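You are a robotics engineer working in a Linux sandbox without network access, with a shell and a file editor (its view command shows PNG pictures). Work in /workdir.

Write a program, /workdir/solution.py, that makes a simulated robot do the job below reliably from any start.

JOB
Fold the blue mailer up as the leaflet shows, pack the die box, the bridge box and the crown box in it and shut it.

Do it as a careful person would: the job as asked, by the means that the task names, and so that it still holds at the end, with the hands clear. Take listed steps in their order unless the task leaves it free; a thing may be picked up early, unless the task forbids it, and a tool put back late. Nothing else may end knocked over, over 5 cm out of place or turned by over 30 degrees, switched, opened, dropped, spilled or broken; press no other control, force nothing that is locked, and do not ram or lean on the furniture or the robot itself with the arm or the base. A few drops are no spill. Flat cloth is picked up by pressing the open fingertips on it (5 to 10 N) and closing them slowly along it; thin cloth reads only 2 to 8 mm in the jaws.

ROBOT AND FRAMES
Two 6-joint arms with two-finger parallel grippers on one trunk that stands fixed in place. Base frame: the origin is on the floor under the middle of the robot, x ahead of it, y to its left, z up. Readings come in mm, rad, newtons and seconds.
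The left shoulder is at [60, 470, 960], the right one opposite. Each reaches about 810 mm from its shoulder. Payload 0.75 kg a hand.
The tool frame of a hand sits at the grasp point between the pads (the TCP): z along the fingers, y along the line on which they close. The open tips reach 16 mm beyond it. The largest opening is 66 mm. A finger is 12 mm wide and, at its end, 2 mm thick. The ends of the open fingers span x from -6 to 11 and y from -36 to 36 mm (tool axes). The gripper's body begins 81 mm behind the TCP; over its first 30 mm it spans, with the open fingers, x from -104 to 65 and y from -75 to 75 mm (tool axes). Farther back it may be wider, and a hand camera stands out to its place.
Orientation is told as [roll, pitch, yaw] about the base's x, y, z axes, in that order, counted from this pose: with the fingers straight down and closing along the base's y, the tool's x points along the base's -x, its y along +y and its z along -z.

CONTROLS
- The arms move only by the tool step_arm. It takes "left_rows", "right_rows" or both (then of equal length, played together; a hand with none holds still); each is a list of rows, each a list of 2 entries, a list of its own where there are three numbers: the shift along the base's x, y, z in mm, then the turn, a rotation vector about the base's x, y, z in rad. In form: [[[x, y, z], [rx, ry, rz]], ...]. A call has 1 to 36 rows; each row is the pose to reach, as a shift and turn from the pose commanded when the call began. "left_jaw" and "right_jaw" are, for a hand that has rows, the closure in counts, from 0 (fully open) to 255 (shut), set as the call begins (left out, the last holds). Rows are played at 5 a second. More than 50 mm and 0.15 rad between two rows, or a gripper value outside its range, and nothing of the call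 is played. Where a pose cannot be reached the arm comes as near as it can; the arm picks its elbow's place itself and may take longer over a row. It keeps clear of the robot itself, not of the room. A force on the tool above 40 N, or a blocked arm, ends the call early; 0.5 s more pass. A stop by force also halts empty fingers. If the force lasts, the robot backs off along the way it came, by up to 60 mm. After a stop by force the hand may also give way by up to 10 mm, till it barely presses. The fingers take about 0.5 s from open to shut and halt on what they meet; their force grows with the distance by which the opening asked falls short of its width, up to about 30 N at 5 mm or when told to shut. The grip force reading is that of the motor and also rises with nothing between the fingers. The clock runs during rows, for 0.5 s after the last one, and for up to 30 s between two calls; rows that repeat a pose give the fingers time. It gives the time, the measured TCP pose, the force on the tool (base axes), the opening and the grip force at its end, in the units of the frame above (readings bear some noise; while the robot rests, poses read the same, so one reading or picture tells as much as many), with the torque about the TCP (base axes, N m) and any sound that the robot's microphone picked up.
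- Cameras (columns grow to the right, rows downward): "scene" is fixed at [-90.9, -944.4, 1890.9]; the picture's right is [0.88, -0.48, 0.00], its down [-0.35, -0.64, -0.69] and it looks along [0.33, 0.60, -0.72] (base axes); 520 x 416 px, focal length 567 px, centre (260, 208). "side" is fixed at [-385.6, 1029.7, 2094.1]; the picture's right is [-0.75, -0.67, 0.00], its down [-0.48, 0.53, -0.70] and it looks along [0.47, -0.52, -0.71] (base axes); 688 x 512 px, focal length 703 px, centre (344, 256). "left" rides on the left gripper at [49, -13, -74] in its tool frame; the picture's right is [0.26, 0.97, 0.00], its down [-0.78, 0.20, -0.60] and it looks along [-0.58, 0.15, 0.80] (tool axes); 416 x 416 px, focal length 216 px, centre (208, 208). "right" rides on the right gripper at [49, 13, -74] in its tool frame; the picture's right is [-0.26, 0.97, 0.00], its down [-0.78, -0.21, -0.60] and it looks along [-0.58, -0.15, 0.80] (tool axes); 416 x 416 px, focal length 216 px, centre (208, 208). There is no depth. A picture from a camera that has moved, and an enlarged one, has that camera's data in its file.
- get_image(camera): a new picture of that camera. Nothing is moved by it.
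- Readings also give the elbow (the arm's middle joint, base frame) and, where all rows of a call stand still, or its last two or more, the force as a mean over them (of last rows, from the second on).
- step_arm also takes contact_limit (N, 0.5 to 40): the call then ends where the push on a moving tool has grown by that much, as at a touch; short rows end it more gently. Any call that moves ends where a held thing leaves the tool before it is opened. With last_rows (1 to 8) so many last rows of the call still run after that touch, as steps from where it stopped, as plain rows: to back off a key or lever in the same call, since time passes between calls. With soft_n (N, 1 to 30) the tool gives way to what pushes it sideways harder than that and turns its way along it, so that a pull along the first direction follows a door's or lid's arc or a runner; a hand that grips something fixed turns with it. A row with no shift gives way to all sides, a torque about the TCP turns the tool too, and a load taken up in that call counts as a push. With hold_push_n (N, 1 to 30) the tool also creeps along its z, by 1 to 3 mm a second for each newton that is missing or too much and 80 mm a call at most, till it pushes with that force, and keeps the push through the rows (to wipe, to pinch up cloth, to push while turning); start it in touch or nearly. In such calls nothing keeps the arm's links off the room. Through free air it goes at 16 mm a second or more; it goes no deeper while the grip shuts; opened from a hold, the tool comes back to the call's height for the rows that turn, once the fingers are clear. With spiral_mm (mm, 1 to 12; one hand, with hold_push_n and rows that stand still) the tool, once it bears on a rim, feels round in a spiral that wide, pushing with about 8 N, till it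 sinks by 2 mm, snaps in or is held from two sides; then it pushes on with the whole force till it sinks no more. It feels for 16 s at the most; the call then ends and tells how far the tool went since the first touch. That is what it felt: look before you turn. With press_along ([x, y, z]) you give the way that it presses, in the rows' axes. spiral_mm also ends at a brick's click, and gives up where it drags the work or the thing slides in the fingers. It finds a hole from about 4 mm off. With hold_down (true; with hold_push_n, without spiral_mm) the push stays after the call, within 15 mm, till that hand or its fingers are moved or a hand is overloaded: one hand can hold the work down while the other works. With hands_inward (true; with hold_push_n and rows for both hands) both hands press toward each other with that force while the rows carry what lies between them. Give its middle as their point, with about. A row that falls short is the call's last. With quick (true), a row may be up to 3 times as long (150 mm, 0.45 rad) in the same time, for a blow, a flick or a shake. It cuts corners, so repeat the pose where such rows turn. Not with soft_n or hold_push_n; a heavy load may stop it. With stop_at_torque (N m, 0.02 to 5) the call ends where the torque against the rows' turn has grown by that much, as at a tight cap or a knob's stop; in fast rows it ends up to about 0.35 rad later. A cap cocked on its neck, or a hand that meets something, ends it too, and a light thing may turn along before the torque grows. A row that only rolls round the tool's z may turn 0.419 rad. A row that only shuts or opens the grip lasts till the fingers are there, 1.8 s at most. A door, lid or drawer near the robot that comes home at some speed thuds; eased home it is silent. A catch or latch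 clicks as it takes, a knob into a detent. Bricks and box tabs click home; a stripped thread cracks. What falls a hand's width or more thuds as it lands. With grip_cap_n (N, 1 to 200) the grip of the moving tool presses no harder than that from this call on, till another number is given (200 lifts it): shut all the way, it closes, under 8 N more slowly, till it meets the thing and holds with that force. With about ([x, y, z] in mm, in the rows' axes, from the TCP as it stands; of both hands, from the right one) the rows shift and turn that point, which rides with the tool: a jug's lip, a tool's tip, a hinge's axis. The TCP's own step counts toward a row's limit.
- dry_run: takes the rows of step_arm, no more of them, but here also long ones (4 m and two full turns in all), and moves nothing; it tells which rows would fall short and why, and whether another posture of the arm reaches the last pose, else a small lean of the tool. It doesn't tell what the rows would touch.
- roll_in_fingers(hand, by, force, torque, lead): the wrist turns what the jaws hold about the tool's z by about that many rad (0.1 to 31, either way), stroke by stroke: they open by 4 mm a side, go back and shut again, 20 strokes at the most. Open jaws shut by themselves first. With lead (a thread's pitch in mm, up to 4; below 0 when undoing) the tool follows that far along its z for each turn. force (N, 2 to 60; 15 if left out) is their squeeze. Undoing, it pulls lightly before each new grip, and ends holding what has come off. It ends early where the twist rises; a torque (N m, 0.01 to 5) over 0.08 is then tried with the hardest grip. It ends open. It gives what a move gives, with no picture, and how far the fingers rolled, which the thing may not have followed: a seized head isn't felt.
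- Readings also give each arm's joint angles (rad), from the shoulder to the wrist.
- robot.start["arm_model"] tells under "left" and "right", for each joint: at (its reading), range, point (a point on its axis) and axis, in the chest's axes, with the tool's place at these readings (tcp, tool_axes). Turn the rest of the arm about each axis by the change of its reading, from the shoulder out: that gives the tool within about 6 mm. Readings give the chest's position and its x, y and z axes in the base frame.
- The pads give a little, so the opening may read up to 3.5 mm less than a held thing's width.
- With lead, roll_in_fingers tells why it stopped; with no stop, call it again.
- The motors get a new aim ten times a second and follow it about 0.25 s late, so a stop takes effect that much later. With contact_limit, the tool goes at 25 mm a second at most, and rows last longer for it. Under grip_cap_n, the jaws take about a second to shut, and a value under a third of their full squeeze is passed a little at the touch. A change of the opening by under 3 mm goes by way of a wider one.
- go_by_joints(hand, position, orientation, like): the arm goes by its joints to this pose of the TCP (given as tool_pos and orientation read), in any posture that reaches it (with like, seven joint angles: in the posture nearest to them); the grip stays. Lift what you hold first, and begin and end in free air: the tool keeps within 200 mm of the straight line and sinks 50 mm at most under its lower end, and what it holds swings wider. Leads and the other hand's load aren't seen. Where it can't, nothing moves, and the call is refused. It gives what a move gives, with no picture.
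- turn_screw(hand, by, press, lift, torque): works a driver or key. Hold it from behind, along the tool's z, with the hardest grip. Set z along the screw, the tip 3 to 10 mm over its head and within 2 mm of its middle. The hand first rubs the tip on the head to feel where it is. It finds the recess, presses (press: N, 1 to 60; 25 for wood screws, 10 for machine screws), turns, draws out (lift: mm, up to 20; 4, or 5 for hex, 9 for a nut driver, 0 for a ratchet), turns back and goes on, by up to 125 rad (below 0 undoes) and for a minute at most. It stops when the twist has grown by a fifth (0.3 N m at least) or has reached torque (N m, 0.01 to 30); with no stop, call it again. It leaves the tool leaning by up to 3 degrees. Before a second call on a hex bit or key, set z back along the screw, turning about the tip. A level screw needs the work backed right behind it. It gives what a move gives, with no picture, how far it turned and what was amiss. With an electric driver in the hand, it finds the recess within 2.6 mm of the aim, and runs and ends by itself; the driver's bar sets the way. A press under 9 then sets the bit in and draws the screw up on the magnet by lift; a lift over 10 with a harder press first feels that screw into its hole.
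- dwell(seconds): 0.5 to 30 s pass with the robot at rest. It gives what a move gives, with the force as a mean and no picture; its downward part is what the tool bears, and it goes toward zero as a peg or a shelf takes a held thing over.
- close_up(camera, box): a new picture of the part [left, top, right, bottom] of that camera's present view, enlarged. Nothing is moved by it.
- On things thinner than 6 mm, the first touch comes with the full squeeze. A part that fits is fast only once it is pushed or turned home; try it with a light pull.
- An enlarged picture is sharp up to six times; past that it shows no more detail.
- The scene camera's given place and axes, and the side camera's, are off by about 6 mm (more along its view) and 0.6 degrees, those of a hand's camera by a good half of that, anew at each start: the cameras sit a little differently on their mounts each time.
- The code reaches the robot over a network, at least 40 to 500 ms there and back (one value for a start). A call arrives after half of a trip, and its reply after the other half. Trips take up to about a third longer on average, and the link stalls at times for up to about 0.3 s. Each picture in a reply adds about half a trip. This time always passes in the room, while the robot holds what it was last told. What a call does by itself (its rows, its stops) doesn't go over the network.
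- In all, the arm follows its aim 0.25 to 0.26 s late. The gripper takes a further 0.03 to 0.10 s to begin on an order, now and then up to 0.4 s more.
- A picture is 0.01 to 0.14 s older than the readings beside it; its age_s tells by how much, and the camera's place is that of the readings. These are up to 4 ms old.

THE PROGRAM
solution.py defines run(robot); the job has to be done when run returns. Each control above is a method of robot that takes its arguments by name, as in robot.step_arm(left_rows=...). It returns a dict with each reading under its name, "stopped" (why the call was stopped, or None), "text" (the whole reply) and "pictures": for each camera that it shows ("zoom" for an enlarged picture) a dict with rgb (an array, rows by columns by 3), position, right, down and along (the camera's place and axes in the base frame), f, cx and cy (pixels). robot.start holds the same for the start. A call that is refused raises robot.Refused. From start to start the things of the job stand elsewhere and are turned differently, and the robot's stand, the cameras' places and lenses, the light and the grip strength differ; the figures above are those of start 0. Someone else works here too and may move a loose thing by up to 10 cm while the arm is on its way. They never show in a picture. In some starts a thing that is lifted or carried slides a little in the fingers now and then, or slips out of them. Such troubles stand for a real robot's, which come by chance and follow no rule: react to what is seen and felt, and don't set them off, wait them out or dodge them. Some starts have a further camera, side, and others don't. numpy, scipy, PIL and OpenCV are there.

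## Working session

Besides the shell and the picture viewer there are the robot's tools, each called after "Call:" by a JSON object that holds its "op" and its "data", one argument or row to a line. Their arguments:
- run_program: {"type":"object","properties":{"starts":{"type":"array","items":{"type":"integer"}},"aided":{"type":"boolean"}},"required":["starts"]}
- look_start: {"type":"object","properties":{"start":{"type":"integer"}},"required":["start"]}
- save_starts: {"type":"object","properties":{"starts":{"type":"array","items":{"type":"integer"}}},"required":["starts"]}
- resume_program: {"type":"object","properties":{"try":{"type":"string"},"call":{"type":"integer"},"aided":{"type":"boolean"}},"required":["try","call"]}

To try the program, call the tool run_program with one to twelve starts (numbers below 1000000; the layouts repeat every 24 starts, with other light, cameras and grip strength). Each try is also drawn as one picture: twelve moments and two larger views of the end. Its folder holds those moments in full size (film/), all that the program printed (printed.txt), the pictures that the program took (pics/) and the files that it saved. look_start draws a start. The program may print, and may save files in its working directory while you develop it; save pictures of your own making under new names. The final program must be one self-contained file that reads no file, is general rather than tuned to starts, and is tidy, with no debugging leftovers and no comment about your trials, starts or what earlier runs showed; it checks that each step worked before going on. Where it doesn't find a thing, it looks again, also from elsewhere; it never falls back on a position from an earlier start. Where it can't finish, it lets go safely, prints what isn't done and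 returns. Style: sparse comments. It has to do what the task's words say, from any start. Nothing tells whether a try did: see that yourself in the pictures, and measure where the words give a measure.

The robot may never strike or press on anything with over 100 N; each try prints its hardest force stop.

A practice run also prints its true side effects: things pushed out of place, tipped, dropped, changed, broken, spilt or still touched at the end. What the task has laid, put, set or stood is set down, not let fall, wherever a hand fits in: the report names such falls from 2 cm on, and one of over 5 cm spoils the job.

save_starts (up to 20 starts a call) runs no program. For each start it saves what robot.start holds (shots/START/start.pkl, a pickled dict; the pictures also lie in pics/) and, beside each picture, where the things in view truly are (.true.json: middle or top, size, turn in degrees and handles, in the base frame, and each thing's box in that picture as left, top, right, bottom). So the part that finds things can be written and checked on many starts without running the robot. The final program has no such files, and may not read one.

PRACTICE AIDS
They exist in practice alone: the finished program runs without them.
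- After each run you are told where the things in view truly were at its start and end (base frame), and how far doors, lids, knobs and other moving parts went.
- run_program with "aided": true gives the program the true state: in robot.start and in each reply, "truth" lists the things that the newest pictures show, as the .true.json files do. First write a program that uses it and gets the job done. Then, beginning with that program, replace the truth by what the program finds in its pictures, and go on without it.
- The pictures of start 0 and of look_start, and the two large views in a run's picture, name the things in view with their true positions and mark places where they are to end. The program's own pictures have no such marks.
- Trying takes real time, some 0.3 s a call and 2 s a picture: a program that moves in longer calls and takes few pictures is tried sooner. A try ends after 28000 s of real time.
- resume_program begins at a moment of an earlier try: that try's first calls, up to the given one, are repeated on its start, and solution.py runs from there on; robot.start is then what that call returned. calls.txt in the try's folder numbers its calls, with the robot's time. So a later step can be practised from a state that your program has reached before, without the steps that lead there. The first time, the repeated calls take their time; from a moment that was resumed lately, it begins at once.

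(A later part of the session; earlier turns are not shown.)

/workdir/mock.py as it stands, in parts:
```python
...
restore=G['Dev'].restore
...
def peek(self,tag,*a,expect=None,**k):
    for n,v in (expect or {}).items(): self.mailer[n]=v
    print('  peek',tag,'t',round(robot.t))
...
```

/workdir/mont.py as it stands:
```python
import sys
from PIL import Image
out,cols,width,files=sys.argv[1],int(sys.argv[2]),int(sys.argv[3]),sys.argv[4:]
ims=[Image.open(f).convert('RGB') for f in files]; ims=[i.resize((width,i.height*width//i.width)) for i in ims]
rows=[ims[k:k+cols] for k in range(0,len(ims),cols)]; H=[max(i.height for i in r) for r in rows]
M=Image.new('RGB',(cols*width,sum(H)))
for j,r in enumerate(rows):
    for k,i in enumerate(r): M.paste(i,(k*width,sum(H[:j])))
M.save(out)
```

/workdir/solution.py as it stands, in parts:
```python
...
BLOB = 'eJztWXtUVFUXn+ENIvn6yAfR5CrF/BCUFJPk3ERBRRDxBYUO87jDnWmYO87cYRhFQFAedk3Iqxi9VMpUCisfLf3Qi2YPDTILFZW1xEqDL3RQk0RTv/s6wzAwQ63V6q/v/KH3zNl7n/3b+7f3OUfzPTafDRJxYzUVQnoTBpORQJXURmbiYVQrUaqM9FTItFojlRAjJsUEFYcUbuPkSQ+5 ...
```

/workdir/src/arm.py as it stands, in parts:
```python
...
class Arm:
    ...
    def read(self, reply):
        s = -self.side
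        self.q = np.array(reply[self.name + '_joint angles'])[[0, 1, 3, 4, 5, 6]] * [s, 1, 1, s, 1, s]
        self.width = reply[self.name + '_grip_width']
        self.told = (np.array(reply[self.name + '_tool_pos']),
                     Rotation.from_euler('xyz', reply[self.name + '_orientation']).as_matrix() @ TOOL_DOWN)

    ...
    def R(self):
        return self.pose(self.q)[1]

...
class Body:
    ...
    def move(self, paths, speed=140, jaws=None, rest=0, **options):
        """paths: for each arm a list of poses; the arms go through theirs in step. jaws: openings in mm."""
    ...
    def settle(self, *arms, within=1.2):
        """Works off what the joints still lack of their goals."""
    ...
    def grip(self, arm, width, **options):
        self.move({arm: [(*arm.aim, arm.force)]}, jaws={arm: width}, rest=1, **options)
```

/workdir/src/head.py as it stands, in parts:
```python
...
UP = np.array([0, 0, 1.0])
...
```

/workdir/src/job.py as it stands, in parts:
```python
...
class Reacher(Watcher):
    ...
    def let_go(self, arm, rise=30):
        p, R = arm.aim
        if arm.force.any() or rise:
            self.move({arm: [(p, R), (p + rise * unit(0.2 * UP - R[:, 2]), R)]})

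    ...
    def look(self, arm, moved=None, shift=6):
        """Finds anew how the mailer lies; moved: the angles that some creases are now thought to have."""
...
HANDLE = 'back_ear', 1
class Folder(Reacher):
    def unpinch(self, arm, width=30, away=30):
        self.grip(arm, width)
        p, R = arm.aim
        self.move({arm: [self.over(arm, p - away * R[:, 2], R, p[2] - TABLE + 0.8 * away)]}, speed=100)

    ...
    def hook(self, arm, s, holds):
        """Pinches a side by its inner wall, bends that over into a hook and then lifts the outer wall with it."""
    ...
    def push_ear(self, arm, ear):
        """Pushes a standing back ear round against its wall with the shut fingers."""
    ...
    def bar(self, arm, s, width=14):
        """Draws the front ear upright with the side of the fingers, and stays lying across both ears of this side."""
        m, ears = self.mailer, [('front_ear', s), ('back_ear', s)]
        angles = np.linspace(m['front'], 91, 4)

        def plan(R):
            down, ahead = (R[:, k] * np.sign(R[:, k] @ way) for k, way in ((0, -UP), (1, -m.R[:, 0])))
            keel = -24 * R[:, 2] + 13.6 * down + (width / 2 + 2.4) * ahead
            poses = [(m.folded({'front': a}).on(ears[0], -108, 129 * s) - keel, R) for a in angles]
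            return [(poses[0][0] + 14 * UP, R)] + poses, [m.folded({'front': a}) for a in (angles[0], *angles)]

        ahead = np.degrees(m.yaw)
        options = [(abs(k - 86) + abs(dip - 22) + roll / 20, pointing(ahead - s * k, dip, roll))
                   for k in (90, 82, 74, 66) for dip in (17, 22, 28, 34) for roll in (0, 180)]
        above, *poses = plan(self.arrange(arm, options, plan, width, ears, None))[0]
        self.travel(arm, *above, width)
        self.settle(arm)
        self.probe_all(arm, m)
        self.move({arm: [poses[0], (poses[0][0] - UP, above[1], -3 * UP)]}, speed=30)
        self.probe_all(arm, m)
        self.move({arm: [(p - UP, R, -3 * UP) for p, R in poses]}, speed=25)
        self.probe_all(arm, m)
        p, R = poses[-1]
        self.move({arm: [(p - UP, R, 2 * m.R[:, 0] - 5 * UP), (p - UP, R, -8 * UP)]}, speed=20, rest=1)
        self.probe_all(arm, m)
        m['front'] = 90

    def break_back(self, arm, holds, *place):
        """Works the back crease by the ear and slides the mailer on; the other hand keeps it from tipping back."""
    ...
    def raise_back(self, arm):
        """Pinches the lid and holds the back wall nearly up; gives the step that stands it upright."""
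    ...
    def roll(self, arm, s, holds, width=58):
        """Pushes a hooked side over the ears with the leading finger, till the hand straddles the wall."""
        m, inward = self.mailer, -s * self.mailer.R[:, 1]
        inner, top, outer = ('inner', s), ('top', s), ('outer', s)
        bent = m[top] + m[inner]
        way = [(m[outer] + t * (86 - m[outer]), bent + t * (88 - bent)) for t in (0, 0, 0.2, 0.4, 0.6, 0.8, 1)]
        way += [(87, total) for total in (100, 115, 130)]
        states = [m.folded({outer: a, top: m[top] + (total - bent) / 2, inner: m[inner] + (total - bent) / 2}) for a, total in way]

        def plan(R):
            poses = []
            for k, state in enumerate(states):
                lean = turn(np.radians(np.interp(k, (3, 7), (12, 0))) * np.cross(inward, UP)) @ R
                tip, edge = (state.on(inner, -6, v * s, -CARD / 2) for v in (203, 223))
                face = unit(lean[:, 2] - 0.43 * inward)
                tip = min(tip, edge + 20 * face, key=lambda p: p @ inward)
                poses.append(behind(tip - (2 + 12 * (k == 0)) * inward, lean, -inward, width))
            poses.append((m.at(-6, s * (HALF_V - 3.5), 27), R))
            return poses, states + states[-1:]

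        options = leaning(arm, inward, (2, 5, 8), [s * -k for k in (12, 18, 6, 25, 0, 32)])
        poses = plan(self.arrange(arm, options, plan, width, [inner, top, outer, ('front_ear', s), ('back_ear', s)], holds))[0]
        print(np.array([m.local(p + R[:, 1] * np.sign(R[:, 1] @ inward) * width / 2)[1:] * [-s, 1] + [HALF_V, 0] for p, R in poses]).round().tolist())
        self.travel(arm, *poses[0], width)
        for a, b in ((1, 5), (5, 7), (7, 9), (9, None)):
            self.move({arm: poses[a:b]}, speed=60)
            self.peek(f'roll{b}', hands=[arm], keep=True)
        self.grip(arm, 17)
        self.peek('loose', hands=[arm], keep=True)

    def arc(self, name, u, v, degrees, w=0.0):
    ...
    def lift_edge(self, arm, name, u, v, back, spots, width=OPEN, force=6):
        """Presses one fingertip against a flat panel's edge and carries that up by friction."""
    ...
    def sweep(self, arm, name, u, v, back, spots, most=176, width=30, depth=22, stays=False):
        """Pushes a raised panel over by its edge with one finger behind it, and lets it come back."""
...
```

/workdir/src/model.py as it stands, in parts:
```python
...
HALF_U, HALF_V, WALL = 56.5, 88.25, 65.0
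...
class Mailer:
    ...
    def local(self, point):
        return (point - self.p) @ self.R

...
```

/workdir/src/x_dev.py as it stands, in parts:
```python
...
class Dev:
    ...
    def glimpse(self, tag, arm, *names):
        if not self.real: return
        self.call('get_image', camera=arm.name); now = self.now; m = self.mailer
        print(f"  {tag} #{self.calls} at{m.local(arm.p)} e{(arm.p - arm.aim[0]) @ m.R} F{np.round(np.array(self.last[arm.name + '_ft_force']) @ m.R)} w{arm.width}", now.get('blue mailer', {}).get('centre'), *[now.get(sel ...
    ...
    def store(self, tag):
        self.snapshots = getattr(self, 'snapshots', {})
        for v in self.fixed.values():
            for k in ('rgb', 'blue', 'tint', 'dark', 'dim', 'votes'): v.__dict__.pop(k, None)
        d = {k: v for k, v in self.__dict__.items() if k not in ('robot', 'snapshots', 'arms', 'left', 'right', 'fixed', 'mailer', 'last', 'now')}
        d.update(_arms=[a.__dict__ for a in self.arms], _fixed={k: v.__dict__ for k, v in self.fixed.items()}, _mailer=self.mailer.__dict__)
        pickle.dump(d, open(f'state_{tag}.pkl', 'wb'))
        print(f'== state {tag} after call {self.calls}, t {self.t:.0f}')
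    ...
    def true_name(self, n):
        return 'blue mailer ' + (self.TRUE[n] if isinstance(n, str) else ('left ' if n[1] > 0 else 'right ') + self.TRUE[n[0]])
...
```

```bash
cd /workdir && cat src/x_dev.py src/e16.py src/e17.py src/e18.py mk.py mock.py
```

```text
import pickle
from PIL import Image
np.set_printoptions(precision=1, suppress=True, linewidth=200)
class Dev:
    n = 0
    calls = 0
    def call(self, control, **a):
        r = super().call(control, **a)
        self.calls += 1
        if 'truth' in r:
            self.now = {t['name']: t for t in r['truth']}
            self.T = {**(self.T if control in ('get_image', 'close_up') else {}), **self.now} if control in ('get_image', 'close_up') else {}
        if 't' in r: self.t = r['t']
        if 'left_tool_pos' in r: self.last = r
        if r.get('stopped') or 'click' in r.get('text', '') or 'thud' in r.get('text', '') or 'sound' in r:
            print('   !!', r.get('stopped'), r.get('sound'), [l for l in r['text'].split('\n') if 'click' in l or 'thud' in l][:2])
        return r
    whys = []; T = {}
    @property
    def real(self): return type(self.robot).__name__ != 'Mock'
    def glimpse(self, tag, arm, *names):
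        if not self.real: return
        self.call('get_image', camera=arm.name); now = self.now; m = self.mailer
        print(f"  {tag} #{self.calls} at{m.local(arm.p)} e{(arm.p - arm.aim[0]) @ m.R} F{np.round(np.array(self.last[arm.name + '_ft_force']) @ m.R)} w{arm.width}", now.get('blue mailer', {}).get('centre'), *[now.get(self.true_name(n), {}).get('now') for n in names])
    def saw(self, m, views):
        T = self.T; t = T.get('blue mailer'); ab = lambda n: n[:2] if isinstance(n, str) else 'rl'[n[1] > 0] + ''.join(w[0] for w in n[0].split('_'))
        out = []
        for n in NAMES[1:]:
            k = T.get(self.true_name(n), {}).get('now')
            if abs(m[n] - self.said.get(n, 0)) > 4 or k is not None and abs(k - m[n]) > 3.5:
                out.append(f"{ab(n)}={m[n]:.0f}" + (f"({k:.0f})" if k is not None and abs(k - m[n]) > 2 else '?' if k is None and T else ''))
                self.said = {**self.said, n: m[n]}
        print(f"  saw z{self.n} #{self.calls} t{self.t:.0f} {m.p[:2]} {np.degrees(m.yaw):.1f}", f"e{(m.p - t['centre'])} {np.degrees(m.yaw) - t['yaw'] - 90:.1f}" if t else '', f"{share_found(views):.2f}", *out)
        pickle.dump(dict(tag='look', truth=T, before=self.mailer.__dict__, mailer=m.copy().__dict__, arms=[(a.q, a.offset, a.width) for a in self.arms],
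                         views={k: {j: x for j, x in v.__dict__.items() if j not in ('blue', 'tint', 'dark', 'dim', 'votes')} for k, v in enumerate(views)}), open(f'v{self.n:02d}.pkl', 'wb'))
        ims = []
        for v in views:
            im = v.rgb.copy()
            for p in edges_in_view(m, v)[2][::2]: cv2.circle(im, np.round(p - .5).astype(int).tolist(), 1, (255, 255, 0), -1)
            ims.append(cv2.resize(im, (v.width * 416 // v.height, 416)))
        self.keep(np.hstack(ims), 'look')
    said = {}
    def hindrance(self, arm, poses, width, touch=(), alone=False, margin=4, mailer=None):
        why = super().hindrance(arm, poses, width, touch, alone, margin, mailer)
        if why == 'the card' and len(poses) == 1 and mailer:
            out = []
            for n in NAMES:
                c = mailer.cloud([k for k in NAMES if k != n]); r = c[c[:, 2] > TABLE + 5]
                out.append((body_gap(c, *poses[0][:2]) - 2, 'body', str(n)))
                if n not in touch: out.append((finger_gap(r, *poses[0][:2], width), 'finger', str(n)))
            why = ' '.join(min(out)[1:])
        return why
    def why(self, why, poses): self.whys = self.whys + [why]
    def chosen(self, arm, poses, stance, gap):
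        m = self.mailer; f = lambda v: np.round(v @ m.R, 2).tolist()
        print(f"     {arm.name} z{f(poses[0][1][:, 2])}>{f(poses[-1][1][:, 2])} x{poses[0][1][:, 0] @ m.R} other at{m.local(stance[0])} z{f(stance[1][:, 2])} gap {gap:.0f}")
    def arrange(self, *a):
        self.whys = []
        try: return super().arrange(*a)
        except Trouble:
            import collections; print('      ', collections.Counter(self.whys)); raise
    probing = True
    def probe(self, tag, arm, name, width):
        if not self.probing: return
        self.call('get_image', camera=arm.name); R = arm.R; m = self.mailer
        y = R[:, 1] * np.sign(R[:, 1] @ -self.outward(name)); now = getattr(self, 'now', {})
        print(f" {tag} tip{m.local(arm.p - width / 2 * y - sole(R))} e{(arm.p - arm.aim[0]) @ m.R} a={now.get(self.true_name(name), {}).get('now')} c{now.get('blue mailer', {}).get('centre')} w{arm.width}")
    def probe_all(self, arm, m):
        if not self.probing: return
        v = self.fixed_view('side', m.at(20, 0, 50), 260); self.keep(v.rgb, 'p')
        self.ang(f"  e{(arm.p - arm.aim[0]) @ m.R} w{arm.width}", 2.5)
    def show(self, tag='', *arms):
        print(f'{tag} #{self.calls} t{self.t:.0f}', *[f"{a.name[0]} at{self.mailer.local(a.p)} e{(a.p - a.aim[0]) @ self.mailer.R} F{np.round(np.array(self.last[a.name + '_ft_force']) @ self.mailer.R)} w{a.width}" for a in arms or self.arms])
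    def ang(self, tag='', thr=0.9):
        now = getattr(self, 'now', {})
        m = now.get('blue mailer', {})
        ab = lambda n: ''.join(w[0] for w in n.split()[2:]) + ('' if len(n.split()) > 3 else n.split()[-1][1:])
        print('  ', tag, m.get('centre'), m.get('yaw'), m.get('tilt'), ' '.join(f"{ab(n)}={t['now']:.0f}" for n, t in sorted(now.items()) if 'now' in t and abs(t['now']) > thr))
    def snap(self, tag, centre=None, radius=200, cams=None):
        for name in cams or self.fixed:
            v = self.fixed_view(name, self.mailer.at(20, 0, 50) if centre is None else centre, radius) if name in self.fixed else self.hand_view(getattr(self, name))
            self.keep(v.rgb, f'{tag}_{name}')
            self.ang(tag + ' ' + name)
    def keep(self, rgb, name):
        Image.fromarray(rgb).save(f'z{self.n:02d}_{name}.png'); self.n += 1
    def store(self, tag):
        self.snapshots = getattr(self, 'snapshots', {})
        for v in self.fixed.values():
            for k in ('rgb', 'blue', 'tint', 'dark', 'dim', 'votes'): v.__dict__.pop(k, None)
        d = {k: v for k, v in self.__dict__.items() if k not in ('robot', 'snapshots', 'arms', 'left', 'right', 'fixed', 'mailer', 'last', 'now')}
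        d.update(_arms=[a.__dict__ for a in self.arms], _fixed={k: v.__dict__ for k, v in self.fixed.items()}, _mailer=self.mailer.__dict__)
        pickle.dump(d, open(f'state_{tag}.pkl', 'wb'))
        print(f'== state {tag} after call {self.calls}, t {self.t:.0f}')
    def restore(self, robot, blob):
        import base64, zlib
        d = pickle.loads(zlib.decompress(base64.b64decode(blob)))
        def make(cls, dd):
            o = cls.__new__(cls); o.__dict__.update(dd); return o
        self.left, self.right = self.arms = [make(Arm, a) for a in d.pop('_arms')]
        self.fixed = {k: make(View, v) for k, v in d.pop('_fixed').items()}
        self.mailer = make(Mailer, d.pop('_mailer'))
        self.__dict__.update(d); self.robot = robot; self.last = robot.start
        return self
    TRUE = {'front': 'front wall', 'back': 'back wall', 'lid': 'lid', 'tuck': 'tuck flap', 'front_ear': 'front ear', 'back_ear': 'back ear', 'wing': 'lid wing', 'outer': 'outer wall', 'top': 'wall top', 'inner': 'inner wall'}
    def true_name(self, n):
        return 'blue mailer ' + (self.TRUE[n] if isinstance(n, str) else ('left ' if n[1] > 0 else 'right ') + self.TRUE[n[0]])
    def peek(self, tag, centre=None, radius=220, hands=None, save=True, expect=None, keep=False):
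        m = self.mailer.copy() if keep else self.mailer; T = {}; views = {}
        for name in list(self.fixed) + [a.name for a in (self.arms if hands is None else hands)]:
            views[name] = self.fixed_view(name, m.at(30, 0, 50) if centre is None else centre, radius) if name in self.fixed else self.hand_view(getattr(self, name))
            T.update(self.now)
        self.now = T; before = m.copy()
        for n in NAMES[1:]:
            t = T.get(self.true_name(n))
            if t: m[n] = t['now']
        t = T.get('blue mailer')
        if t:
            if not hasattr(self, 'bias'): self.bias = (m.p - t['centre'], m.yaw - np.radians(t['yaw']))
            m.p, m.R = np.r_[(t['centre'] + self.bias[0])[:2], 741.5], turn([0, 0, np.radians(t['yaw']) + self.bias[1]])
        if save:
            pickle.dump(dict(tag=tag, truth=T, before=before.__dict__, mailer=m.copy().__dict__, arms=[(a.q, a.offset, a.width) for a in self.arms],
                             views={k: {j: x for j, x in v.__dict__.items() if j not in ('blue', 'tint', 'dark', 'dim', 'votes')} for k, v in views.items()}), open(f'v{self.n:02d}_{tag}.pkl', 'wb'))
            H = 416
            self.keep(np.hstack([cv2.resize(v.rgb, (v.width * H // v.height, H)) for v in views.values()]), tag)
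        if not keep: fit(m, list(views.values()), unsure(1.5, 0.7, creases=0.5), reaches=(4, 3, 2, 1.5))
        self.ang(tag); self.T = T
class X(Dev, Folder): pass
def run(robot):
    b = X.__new__(X).restore(robot, BLOB); L, R = b.arms; o, t, i = [(k, 1) for k in ('outer', 'top', 'inner')]
    real = not hasattr(robot, 'cmd'); b.probing = False; b.T = {}
    base = [(-10, -45), (15, -45), (25, -60), (25, -75), (20, -105), (0, -135)]
    b.break_back(L, base, 370, 150, 0.17); b.look(L, {"back": 30, HANDLE: 62}); b.store('half')
    b.lift_edge(L, i, 0, 223.2, (15, 20, 10, 25), base); b.look(L, {i: 28})
    b.sweep(L, i, 0, 223.2, (10, 15, 5, 20), base, most=118); b.look(L, {i: 53}); b.store('inner')
    b.probing = real
    b.hook(L, 1, base); b.look(L); b.store('hooked'); b.probing = False
    up = b.raise_back(L); b.look(R, {'back': 78, 'lid': 7}); b.store('back'); b.probing = real
    b.push_ear(R, ('back_ear', -1)); b.move({L: [(*up[:2], -3 * UP)]}, speed=50); b.look(R, {('back_ear', -1): 88, 'back': 88}); b.store('ear')
    b.bar(R, -1); b.store('barred'); b.let_go(L, 0); b.unpinch(L); b.look(L, {'lid': 0}); b.store('free')
    b.roll(L, 1, None); b.store('rolled')
    b.grip(L, 0); b.show('sq', L); b.peek('squeezed', keep=True); b.store('squeezed')
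class X(Dev, Folder): pass
def run(robot):
    b = X.__new__(X).restore(robot, BLOB); L, R = b.arms; o, t, i = [(k, 1) for k in ('outer', 'top', 'inner')]
    real = not hasattr(robot, 'cmd'); b.probing = real; b.T = {}
    base = [(-10, -45), (15, -45), (25, -60), (25, -75), (20, -105), (0, -135)]
    for back in (15, 25, 35, 5):
        b.lift_edge(L, i, 0, 223.2, (back,), base); b.peek('lift', hands=[L], expect={i: 28}); b.show('', L)
        if b.mailer[i] > 12: break
    else: return
    b.probing = False
    b.sweep(L, i, 0, 223.2, (10, 15, 5, 20), base, most=118); b.look(L, {i: 53}); b.store('inner')
    b.probing = real
    b.hook(L, 1, base); b.look(L); b.store('hooked'); b.probing = False
    up = b.raise_back(L); b.look(R, {'back': 78, 'lid': 7}); b.store('back'); b.probing = real
    b.push_ear(R, ('back_ear', -1)); b.move({L: [(*up[:2], -3 * UP)]}, speed=50); b.look(R, {('back_ear', -1): 88, 'back': 88}); b.store('ear')
    b.bar(R, -1); b.store('barred'); b.let_go(L, 0); b.unpinch(L); b.look(L, {'lid': 0}); b.store('free')
    b.roll(L, 1, None); b.store('rolled')
    b.grip(L, 0); b.show('sq', L); b.peek('squeezed', keep=True); b.store('squeezed')
class X(Dev, Folder): pass
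def run(robot):
    b = X.__new__(X).restore(robot, BLOB); L, R = b.arms; o, t, i = [(k, 1) for k in ('outer', 'top', 'inner')]
    b.T = {}; g = lambda tag: b.glimpse(tag, L, o, t, i, 'front', 'back')
    p, A = L.p, L.aim[1]
    for cap in (6, 10):
        b.grip(L, 0, grip_cap_n=cap); g(f'cap{cap}')
        for f in (6, 11, 16, 21):
            b.move({L: [(p - 2 * UP, A, -f * UP)]}, speed=20, rest=2); g(f)
        if b.now.get(b.true_name(t), {}).get('now', 0) > 84: break
        b.move({L: [(L.p, A)]}, speed=20); p = L.p
    b.move({L: [(L.p, A)]}, speed=20); b.store('pressed')
    b.grip(L, 20, grip_cap_n=200); g('open20'); b.grip(L, 36); g('open36'); b.peek('open', keep=True)
import sys,base64,zlib,os
# mk.py exp [state.pkl] : builds solution.py for an experiment
parts=[p for p in ['head','model','vision','arm','calib','eyes','boxes','job'] if os.path.exists(f'src/{p}.py')]
s=''.join(open(f'src/{p}.py').read().rstrip('\n')+'\n\n\n' for p in parts+['x_dev',sys.argv[1]])
if len(sys.argv)>2: s+='BLOB = %r\n'%base64.b64encode(zlib.compress(open(sys.argv[2],'rb').read())).decode()
else: s+='BLOB = None\n'
open('solution.py','w').write(s); compile(s,'s','exec')
# kinematic mock: python mock.py  -> runs solution.py with a perfect robot; reports limits, keep-outs, hand clearances
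import numpy as np, pickle, sys, os, io, contextlib
src=open('solution.py').read(); G={'__name__':'sol'}; exec(compile(src,'solution.py','exec'),G)
from scipy.spatial.transform import Rotation
turn=G['turn']; TD=G['TOOL_DOWN']
def hand_points(w):
    P=[]
    for s in (1,-1):
        for z in (0,10,20,35,50,68):
            for x in (-1,0,1):
                for y in (w/2+.1*z, w/2+2.2+.43*z): P.append((x*(5+.345*z),s*y,-z))
    for y in np.linspace(-78,78,7):
        for x in (-22,22):
            for z in (97,127): P.append((x,y,-z))
    for y in (-20,20):
        for z in (82,110): P.append((62,y,-z))
        for z in (116,161):
            for x in (-58,-108): P.append((x,y,-z))
    for z in (160,200,240):
        for x in (-30,30):
            for y in (-30,30): P.append((x,y,-z))
    return np.array(P,float)
class Mock:
    class Refused(Exception): pass
    def __init__(s): s.start=pickle.load(open('shots/22/start.pkl','rb')); s.t=0; s.b=None; s.cmd={}; s.w={'left':66,'right':66}; s.said=set()
    def warn(s,k,m):
        key=(k,s.b.calls)
        if key not in s.said: s.said.add(key); print('   MOCK call',s.b.calls+1,m)
    def q(s,arm,pose):
        return arm.joints(pose[0]+pose[1]@G['TIP'],pose[1])+arm.offset
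    def check(s):
        pts={}
        for a in s.b.arms:
            q=a.goal if a.force.any() else s.q(a,s.cmd.get(a.name,a.sent)); p,R=a.pose(q); pts[a]=P=p+hand_points(s.w[a.name])@R.T
            if (q<a.LOW-.04).any() or (q>a.HIGH+.04).any(): s.warn('lim'+a.name,f'{a.name} joint limit {q.round(2)}')
            pr,Rr=a.tool(q); Pr=pr+(hand_points(66)+G['TIP'])@Rr.T
            if ((Pr[:,0]<205)&(Pr[:,2]<848)).any(): s.warn('plat'+a.name,f'{a.name} platform {p.round()}')
            n=len(hand_points(0))-(7*4+12+12)
            if P[n:,2].min()<742: s.warn('tab'+a.name,f'{a.name} body on table {P[n:,2].min():.0f}')
            m=s.b.mailer; Rs,ps=m.frames()
            for i,name in enumerate(G['NAMES']):
                l=(P[n:]-ps[i])@Rs[i]
                if ((abs(l[:,2])<5)&G['_inside'](i,l[:,:2],5)).any(): s.warn('hit'+a.name+str(name),f'{a.name} body near {name}')
        d=np.linalg.norm(pts[s.b.left][:,None]-pts[s.b.right],axis=2).min()
        if d<22: s.warn('hands',f'hands {d:.0f} apart')
    def reply(s):
        r={'stopped':None,'text':'','t':s.t}
        for a in s.b.arms:
            q=s.q(a,s.cmd.get(a.name,a.sent)) if s.raw.get(a.name) else a.goal; k=-a.side; p,R=a.tool(q)
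            r.update({a.name+'_joint angles':np.insert(q*[k,1,1,k,1,k],2,0),a.name+'_grip_width':s.w[a.name],a.name+'_tool_pos':p,a.name+'_orientation':Rotation.from_matrix(R@TD).as_euler('xyz'),a.name+'_ft_force':np.zeros(3),a.name+'_ft_torque':np.zeros(3),a.name+'_grasp_force':0})
        return r
    def step_arm(s,**k):
        s.raw={}; base={a.name:a.sent for a in s.b.arms}
        for n in s.w:
            if n+'_jaw' in k: s.w[n]=float(np.interp(k[n+"_jaw"],[0,40,80,160,200,240,255],[66,56,45,25,14,4,1.8]))
        for i in range(max(len(k.get(n+'_rows',[])) for n in s.w)):
            for n in s.w:
                if n+'_rows' in k: d,r=k[n+'_rows'][i]; s.cmd[n]=(base[n][0]+d,turn(r)@base[n][1])
            s.check(); s.t+=.2
        s.t+=.8; return s.reply()
    def go_by_joints(s,hand,position,orientation,like):
        s.cmd[hand]=(np.array(position),Rotation.from_euler('xyz',orientation).as_matrix()@TD); s.raw={hand:1}; s.t+=3; return s.reply()
    def get_image(s,camera): return {}
    def dwell(s,seconds): s.raw={}; s.t+=seconds; return s.reply()
robot=Mock()
restore=G['Dev'].restore
def r2(self,rb,blob):
    restore(self,rb,blob); robot.b=self; robot.w={a.name:a.width for a in self.arms}; return self
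G['Dev'].restore=r2
def peek(self,tag,*a,expect=None,**k):
    for n,v in (expect or {}).items(): self.mailer[n]=v
    print('  peek',tag,'t',round(robot.t))
G['Dev'].probing=False; G['Dev'].peek=peek; G['Dev'].store=lambda *a:None; G['Dev'].snap=lambda *a,**k:None
def look(self,arm,moved=None,shift=6):
    self.mailer=self.mailer.folded(moved or {})
    if arm: self.overlook(arm)
    print('  look t',round(robot.t)); return self.mailer
G['Dev'].look=look
G['run'](robot)
```

```bash
cd /workdir && ls runs | tail -8 && ls runs/055_start22 | head -80 | tr '\n' ' ' && cat runs/055_start22/printed.txt | cut -c1-220 | tail -50
```

```text
049_start22
050_start22
051_start22
052_start22
053_start22
054_start22
055_start22
056_start22
calls.txt film film.png pics printed.txt solution.py state_back.pkl state_barred.pkl state_ear.pkl state_free.pkl state_hooked.pkl state_inner.pkl state_rolled.pkl state_squeezed.pkl v18_lift.pkl v19_lift.pkl v20_lift.pkl v21.pkl v22.pkl v23.pkl v24.pkl v25.pkl v26_roll5.pkl v27_roll7.pkl v28_roll9.pkl v29_rollNone.pkl v30_loose.pkl v31_squeezed.pkl z18_lift.png z19_lift.png z20_lift.png z21_look.png z22_look.png z23_look.png z24_look.png z25_look.png z26_roll5.png z27_roll7.png z28_roll9.png z29_rollNone.png z30_loose.png z31_squeezed.png      left z[-0.0, -0.26, -0.97]>[-0.0, -0.26, -0.97] x[-1.  0.  0.] other at[   0.  -135.     3.6] z[0.3, 0.29, -0.91] gap 39
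   lift [372.0, 150.0, 741.0] -78.0 0 fw=68 lbe=64 lfe=78 rfe=80
 #209 t408 l at[  1.8 194.   73.4] e[ 0.2  0.3 -0.5] F[ 6. -5. -4.] w65.7
     left z[-0.0, -0.42, -0.91]>[-0.0, -0.42, -0.91] x[-1.  0.  0.] other at[   1.2 -134.8    3.6] z[0.31, 0.29, -0.91] gap 39
   lift [371.0, 149.0, 741.0] -78.0 0 fw=68 lbe=64 lfe=78 rfe=80 rwt=1
 #220 t427 l at[  1.7 196.1  79.2] e[ 0.2  0.8 -0.5] F[ 6. -4. -4.] w66.0
     left z[-0.0, -0.57, -0.82]>[-0.0, -0.57, -0.82] x[-1.  0.  0.] other at[   1.4 -134.8    3.6] z[0.31, 0.29, -0.91] gap 39
   lift [372.0, 149.0, 742.0] -78.0 0 fw=68 lbe=64 lfe=78 liw=17 rfe=80 rwt=1
 #232 t447 l at[ -0.5 198.6  83.7] e[-0.2 -0.2 -0.8] F[ 6. -2. -4.] w65.8
     left z[-0.0, -0.17, -0.98]>[-0.0, -0.17, -0.98] x[-1.  0.  0.] other at[   1.1 -134.2    3.6] z[0.31, 0.29, -0.91] gap 38
  saw z21 #242 t466 [372.7 146.4] 11.5 e[ 0.7 -2.6  0.5] -0.5 0.87 li=52?
== state inner after call 242, t 466
       Counter({'the joints': 18})
     left z[0.0, -0.62, -0.78]>[0.0, 0.45, -0.89] x[-1. -0.  0.] other at[   0.  -135.     8.2] z[0.29, 0.58, -0.77] gap 40
hook 140 91.8
  saw z22 #258 t508 [374.4 148.3] 11.3 e[ 0.4 -1.7  0.5] -0.7 0.74 lfe=80(85) lbe=64(83) lo=45 lt=39(2) li=25(63)
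== state hooked after call 258, t 508
     left z[-0.56, -0.77, -0.31]>[0.06, -0.77, -0.64] x[ 0.7 -0.6  0.4] other at[  -1.6 -136.4    8.2] z[0.29, 0.58, -0.77] gap 136
  saw z23 #271 t539 [373.8 148.6] 11.6 e[ 1.8 -1.4  0.5] -0.4 0.67 ba=75 li=10 lfe=81(85) lbe=64(83) lt=40(2) li=26(63)
== state back after call 271, t 539
     right z[0.37, 0.8, -0.47]>[0.37, 0.8, -0.47] x[-0.2 -0.4 -0.9] other at[ 76.   71.1 121.9] z[-0.06, -0.77, -0.64] gap 104
  saw z24 #281 t566 [370.8 148.6] 11.5 e[ 1.8 -1.4 -0.5] -0.5 0.64 ba=83 lbe=64(83) lt=40(2) li=26(63) rbe=96?
== state ear after call 281, t 566
     right z[-0.0, 0.93, -0.37]>[-0.0, 0.93, -0.37] x[-0.  -0.4 -0.9] other at[ 57.3  70.8 123.2] z[0.05, -0.77, -0.64] gap 103
== state barred after call 289, t 585
  saw z25 #296 t598 [368.5 148.3] 11.5 e[ 0.5 -1.7  0.5] -0.5 0.74 fr=91 li=1 li=26(63)
== state free after call 296, t 598
     left z[0.21, -0.24, -0.95]>[0.21, -0.03, -0.98] x[1.  0.1 0.2] other at[ -0.5 -64.6  53.4] z[0.0, 0.93, -0.37] gap 99
[[-50.0, 93.0], [-38.0, 93.0], [-21.0, 96.0], [-3.0, 95.0], [13.0, 91.0], [28.0, 85.0], [41.0, 76.0], [43.0, 65.0], [41.0, 54.0], [36.0, 43.0], [32.0, 28.0]]
   roll5 [368.0, 150.0, 741.0] -78.0 0 fw=91 lbe=85 lfe=88 liw=76 llw=1 low=70 lwt=4 rbe=97 rfe=81
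   roll7 [368.0, 150.0, 741.0] -78.0 0 fw=91 lbe=88 lfe=89 liw=89 llw=1 low=83 lwt=6 rbe=97 rfe=81
   roll9 [368.0, 150.0, 741.0] -78.0 0 fw=91 lbe=88 lfe=89 liw=111 llw=1 low=83 lwt=8 rbe=97 rfe=81
   rollNone [368.0, 150.0, 741.0] -78.0 0 fw=91 lbe=90 lfe=90 liw=134 low=90 lwt=11 rbe=97 rfe=81
   loose [368.0, 159.0, 741.0] -79.0 0 fw=91 lbe=90 lfe=90 liw=127 low=90 lwt=39 rbe=88 rfe=70
== state rolled after call 318, t 624
sq #319 t628 l at[-4.5 91.3 26. ] e[ 1.5  6.5 -1. ] F[-1.  3.  7.] w8.2
   squeezed [368.0, 158.0, 741.0] -79.0 0 fw=91 lbe=90 lfe=90 liw=121 low=90 lwt=58 rbe=88 rfe=70
== state squeezed after call 323, t 628
```

```bash
cd /workdir && cat src/eyes.py && grep -n "^def \|^class \|    def " src/vision.py src/calib.py
```

```text
# ---------------------------------------------------------------- looking
GAZE = unit([-0.4, 0, 0.92])
EYE = np.array([46.0, 0, -90])


def bearing(vector):
    return np.degrees(np.arctan2(vector[1], vector[0]))


class Watcher(Body):
    """The robot with its cameras and what it knows of the mailer."""

    def __init__(self, robot):
        super().__init__(robot)
        self.fixed = {name: View(picture) for name, picture in robot.start['pictures'].items()
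                      if name in ('scene', 'side')}
        self.trusted = set()
        self.mailer = Mailer(380, 200, 0)

    def hand_view(self, arm):
        picture = self.call('get_image', camera=arm.name)['pictures'][arm.name]
        view = View(picture)
        view.place = arm.camera(picture)
        p, R = arm.tool(arm.q + arm.offset)
        cp, cR = mounted(view.place, arm.mount)
        view.p, view.R = p + R @ cp, R @ cR
        view.cov = np.diag([0.7] * 3 + [0.003] * 3) ** 2
        view.cover(self.left.balls() + self.right.balls())
        return view

    def fixed_view(self, name, centre=None, radius=None):
        """A fixed camera's picture, whole or enlarged round a point."""
        known = self.fixed[name]
        if centre is None:
            view = View(self.call('get_image', camera=name)['pictures'][name])
        else:
            px, c = known.project(centre)
            size = np.array([known.width, known.height])
            half = min(radius * known.f / c[2] / known.height, 0.5) * size
            px = np.clip(px, half, size - half)
            box = [int(k) for k in (*(px - half), *(px + half))]
            view = View(self.call('close_up', camera=name, box=box)['pictures']['zoom'])
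        view.p, view.R = known.p.copy(), known.R.copy()
        view.cov = np.diag([1.0] * 3 + [0.0005] * 3) ** 2
        view.cover(self.left.balls() + self.right.balls())
        return view

    def viewpoint(self, arm, R, target, distance):
        """A pose with these axes from which the hand's camera sees the target, drawn back till it is in reach."""
        p = target - R @ (EYE + GAZE * distance)
        while arm.joints(p, R)[2] < 0.55:
            p = p + 10 * unit(arm.shoulder + [150, 0, -50] - p)
        return p, R

    def park(self, *arms):
        self.move({arm: [self.parking(arm)] for arm in arms})

    def parking(self, arm):
        return np.array([350, 70 + 480 * arm.side, 930.0]), pointing(-70 * arm.side)

    def find_blank(self):
        for arm in self.arms:
            self.jump(arm, *self.parking(arm))
        self.move({arm: [arm.aim] for arm in self.arms}, jaws={arm: OPEN for arm in self.arms})
        for y in (None, 400, 250):
            if y:
                self.move({self.left: [((300, y, 1020), pointing(-40))]})
            for views in ([self.fixed_view(name) for name in self.fixed], [self.hand_view(self.left)]):
                self.mailer, score = locate(self.mailer, views, np.radians(np.arange(-180, 180, 6)))
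                if score > 0.45:
                    return
        raise Trouble('the blank was not found')

    def align(self, view, shift, twist):
        """Corrects a poorly known camera by the flat blank; tells whether enough of that was seen."""
        m = self.mailer
        seen, _ = locate(m, [view], m.yaw + np.radians([-8, -4, 0, 4, 8]))
        if np.linalg.norm(seen.p - m.p) < 130:
            spin = turn([0, 0, m.yaw - seen.yaw])
            view.p, view.R = m.p + spin @ (view.p - seen.p), spin @ view.R
        view.cov = np.diag([shift] * 3 + [twist] * 3) ** 2
        fit(m, [view], unsure(), reaches=(25, 20, 15, 12, 8, 5, 3, 2, 1.5, 1.5))
        return view.found.sum() > max(100, 0.45 * view.expected.sum())

    def calibrate(self):
        """Pictures of the flat blank from several poses tell where hands and cameras truly are."""
        poses = {self.left: [(-70, 90, 0), (-90, 55, -100), (-110, 75, 0), (-30, 70, 60), (0, 90, 0)],
                 self.right: [(70, 90, 0), (70, 58, 100), (90, 75, 20), (60, 60, -80), (40, 85, 0)]}
        for attempt in range(3):
            shots, views = [], {arm: [] for arm in self.arms}
            for k in range(5):
                self.move({arm: [self.viewpoint(arm, pointing(*poses[arm][k]),
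                                                self.mailer.p + [40, 90 * arm.side, 0], 250 + 30 * attempt)]
                           for arm in self.arms}, rest=1)
                for arm in self.arms:
                    view = self.hand_view(arm)
                    views[arm].append(view)
                    if self.align(view, 25, 0.06):
                        shots.append((arm, arm.q, view.place, view))
            fingers = {}
            for arm in self.arms:
                fingers[arm], arm.mount = finger_errors(views[arm], views[arm][0].place)
            misfit = adjust(self.arms, self.mailer, shots, fingers) if shots else []
            good = [shot[0] for shot, error in zip(shots, misfit) if error < 2]
            print('calibration misfit', np.round(misfit, 1))
            if min(good.count(arm) for arm in self.arms) >= 4:
                break
            self.find_blank()
        else:
            raise Trouble('the arms could not be calibrated')

    def calibrate_fixed(self):
        for name, known in self.fixed.items():
            view = self.fixed_view(name, self.mailer.at(70, 0, 0), 270)
            if self.align(view, 20, 0.02):
                known.p, known.R = view.p, view.R
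                self.trusted.add(name)


src/vision.py:4:class View:
src/vision.py:7:    def __init__(self, picture):
src/vision.py:23:    def cover(self, balls):
src/vision.py:33:    def project(self, X):
src/vision.py:38:    def ray(self, x, y):
src/vision.py:42:    def on_plane(self, x, y, z):
src/vision.py:46:    def within(self, px, border=2):
src/vision.py:50:    def sample(self, image, px):
src/vision.py:58:def cast(frames, eye, X, own):
src/vision.py:76:def edges_in_view(mailer, view, frames=None):
src/vision.py:98:def find_edges(view, px, normal, either, reach):
src/vision.py:118:def fit(mailer, views, sigma, reaches=(12, 8, 5, 3, 2, 1.5, 1.5), trust=np.ones(len(NAMES))):
src/vision.py:179:def agreement(mailer, views):
src/vision.py:200:def estimate(mailer, views, sigma):
src/vision.py:217:def unsure(shift=0.0, yaw=0.0, lift=0.0, tilt=0.0, creases=0.0, **named):
src/vision.py:227:def locate(mailer, views, yaws, scale=4.0):
src/vision.py:263:def share_found(views):
src/calib.py:2:def _finger_edges():
src/calib.py:19:def mounted(place, mount):
src/calib.py:23:def finger_errors(views, place):
src/calib.py:29:    def outline(mount):
src/calib.py:38:    def misfit(mount):
src/calib.py:54:def adjust(arms, mailer, shots, fingers):
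src/calib.py:62:    def errors(x):
```

```bash
cd /workdir && python mont.py o.png 1 1500 runs/055_start22/z25_look.png runs/055_start22/z29_rollNone.png runs/055_start22/z31_squeezed.png
```

```text
(no output)
```

View /workdir/o.png

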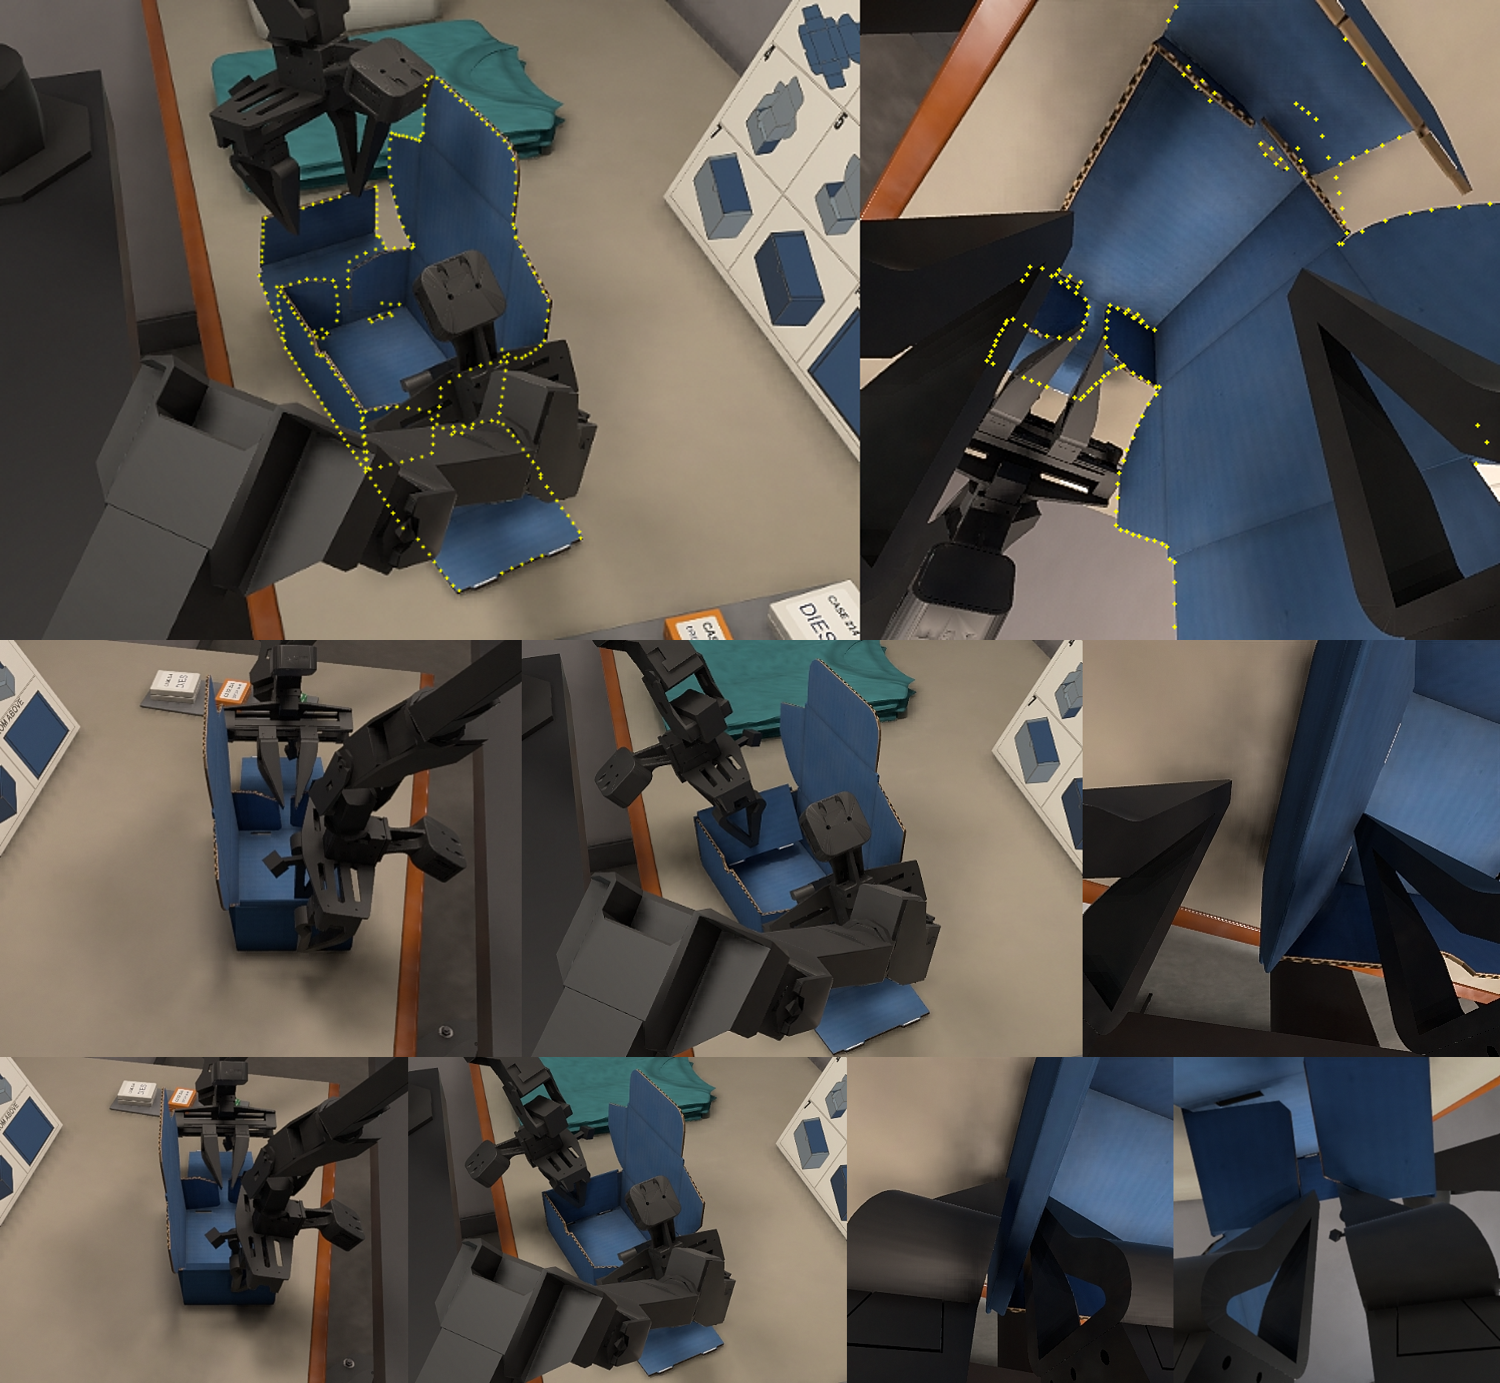

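```bash
cd /workdir && python - <<'E'
s=open('src/job.py').read()
s=s.replace("""            self.peek(f'roll{b}', hands=[arm], keep=True)
        self.grip(arm, 17)
        self.peek('loose', hands=[arm], keep=True)
""","""        self.settle(arm)
        self.grip(arm, 17)
""")
s=s.replace("""        print(np.array([m.local(p + R[:, 1] * np.sign(R[:, 1] @ inward) * width / 2)[1:] * [-s, 1] + [HALF_V, 0] for p, R in poses]).round().tolist())
""","")
open('src/job.py','w').write(s)
E
cat > src/e19.py <<'E'
class X(Dev, Folder): pass
def run(robot):
    b = X.__new__(X).restore(robot, BLOB); L, R = b.arms; o, t, i = [(k, 1) for k in ('outer', 'top', 'inner')]
    b.probing = b.real; b.T = {}
    base = [(-10, -45), (15, -45), (25, -60), (25, -75), (20, -105), (0, -135)]
    for back in (30, 40, 20):
        b.lift_edge(L, i, 0, 223.2, (back,), base); b.peek('lift', hands=[L], expect={i: 28})
        if b.mailer[i] > 12: break
    else: return
    b.probing = False
    b.break_back(L, base, 370, 150, 0.17); b.look(L, {"back": 30, HANDLE: 62}); b.store('half')
    b.sweep(L, i, 0, 223.2, (10, 15, 5, 20), base, most=118); b.look(L, {i: 53})
    b.hook(L, 1, base); b.look(L, {t: 3, i: 63, HANDLE: 83}); b.store('hooked')
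    up = b.raise_back(L); b.look(R, {'back': 78, 'lid': 7})
    b.push_ear(R, ('back_ear', -1)); b.move({L: [(*up[:2], -3 * UP)]}, speed=50); b.look(R, {('back_ear', -1): 88, 'back': 88})
    b.bar(R, -1); b.let_go(L, 0); b.unpinch(L); b.look(L, {'lid': 0}); b.store('free')
    b.roll(L, 1, None); b.store('rolled')
    g = lambda tag: b.glimpse(tag, L, o, t, i, 'front', 'back')
    g('loose'); p, A = L.aim
    for cap in (7, 12, 18):
        b.grip(L, 0, grip_cap_n=cap); g(f'cap{cap}')
        for f in (8, 15, 22, 28):
            b.move({L: [(p - 2 * UP, A, -f * UP)]}, speed=20, rest=2); g(f)
            if b.now.get(b.true_name(t), {}).get('now', 0) > 84: break
        else:
            b.move({L: [(L.p, A)]}, speed=20); p = L.p; continue
        break
    b.move({L: [(L.p, A)]}, speed=20); b.store('pressed')
    b.grip(L, 20, grip_cap_n=200); g('open20'); b.grip(L, 36); g('open36'); b.peek('open', keep=True)
E
python mk.py e19 runs/045_start22/state_twisted.pkl && time python mock.py 2>&1 | cut -c1-200 | tail -40
```

```text
     left z[0.0, -0.5, -0.87]>[0.0, -0.5, -0.87] x[-1.  0. -0.] other at[ 25.  -60.    6.7] z[-0.04, 0.5, -0.87] gap 37
   MOCK call 181 right body on table 734
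  peek lift t 29
       Counter({'the joints': 8})
       Counter({'the joints': 5, "body ('inner', 1)": 2, 'the table': 1})
       Counter({"body ('inner', 1)": 4, 'the joints': 4})
       Counter({'the joints': 7, 'the table': 1})
  look t 58
     left z[0.0, -0.17, -0.98]>[0.0, -0.17, -0.98] x[-1.  0. -0.] other at[  -0.  -135.     3.6] z[0.29, 0.3, -0.91] gap 40
  look t 84
       Counter({'the joints': 17, 'the table': 1})
     left z[0.0, -0.6, -0.8]>[0.0, 0.45, -0.89] x[-1. -0.  0.] other at[  -0.  -135.     8.2] z[0.26, 0.59, -0.77] gap 40
hook 140 91.8
  look t 118
     left z[-0.43, -0.87, -0.25]>[0.04, -0.87, -0.5] x[-0.7  0.5 -0.4] other at[  -0.  -135.     8.2] z[0.26, 0.59, -0.77] gap 133
  look t 140
     right z[0.37, 0.8, -0.47]>[0.37, 0.8, -0.47] x[-0.2 -0.4 -0.9] other at[ 75.1  72.  121.9] z[-0.04, -0.87, -0.5] gap 106
  look t 163
     right z[0.0, 0.93, -0.37]>[0.0, 0.93, -0.37] x[ 0.  -0.4 -0.9] other at[ 53.7  72.  123.2] z[0.04, -0.87, -0.5] gap 106
  look t 183
     left z[0.21, -0.24, -0.95]>[0.21, -0.03, -0.98] x[1.  0.1 0.2] other at[ -2.9 -65.7  53.4] z[0.0, 0.93, -0.37] gap 99
   MOCK call 268 left body near ('inner', 1)
Traceback (most recent call last):
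  File "/workdir/mock.py", line 79, in <module>
    G['run'](robot)
    ~~~~~~~~^^^^^^^
  File "solution.py", line 1565, in run
    if b.now.get(b.true_name(t), {}).get('now', 0) > 84: break
       ^^^^^
AttributeError: 'X' object has no attribute 'now'
real	0m20.740s
user	0m19.694s
sys	0m1.008s
```

```bash
cd /workdir && sed -i 's/    whys = \[\]; T = {}/    whys = []; T = {}; now = {}/' src/x_dev.py && python mk.py e19 runs/045_start22/state_twisted.pkl
```

```text
(no output)
```

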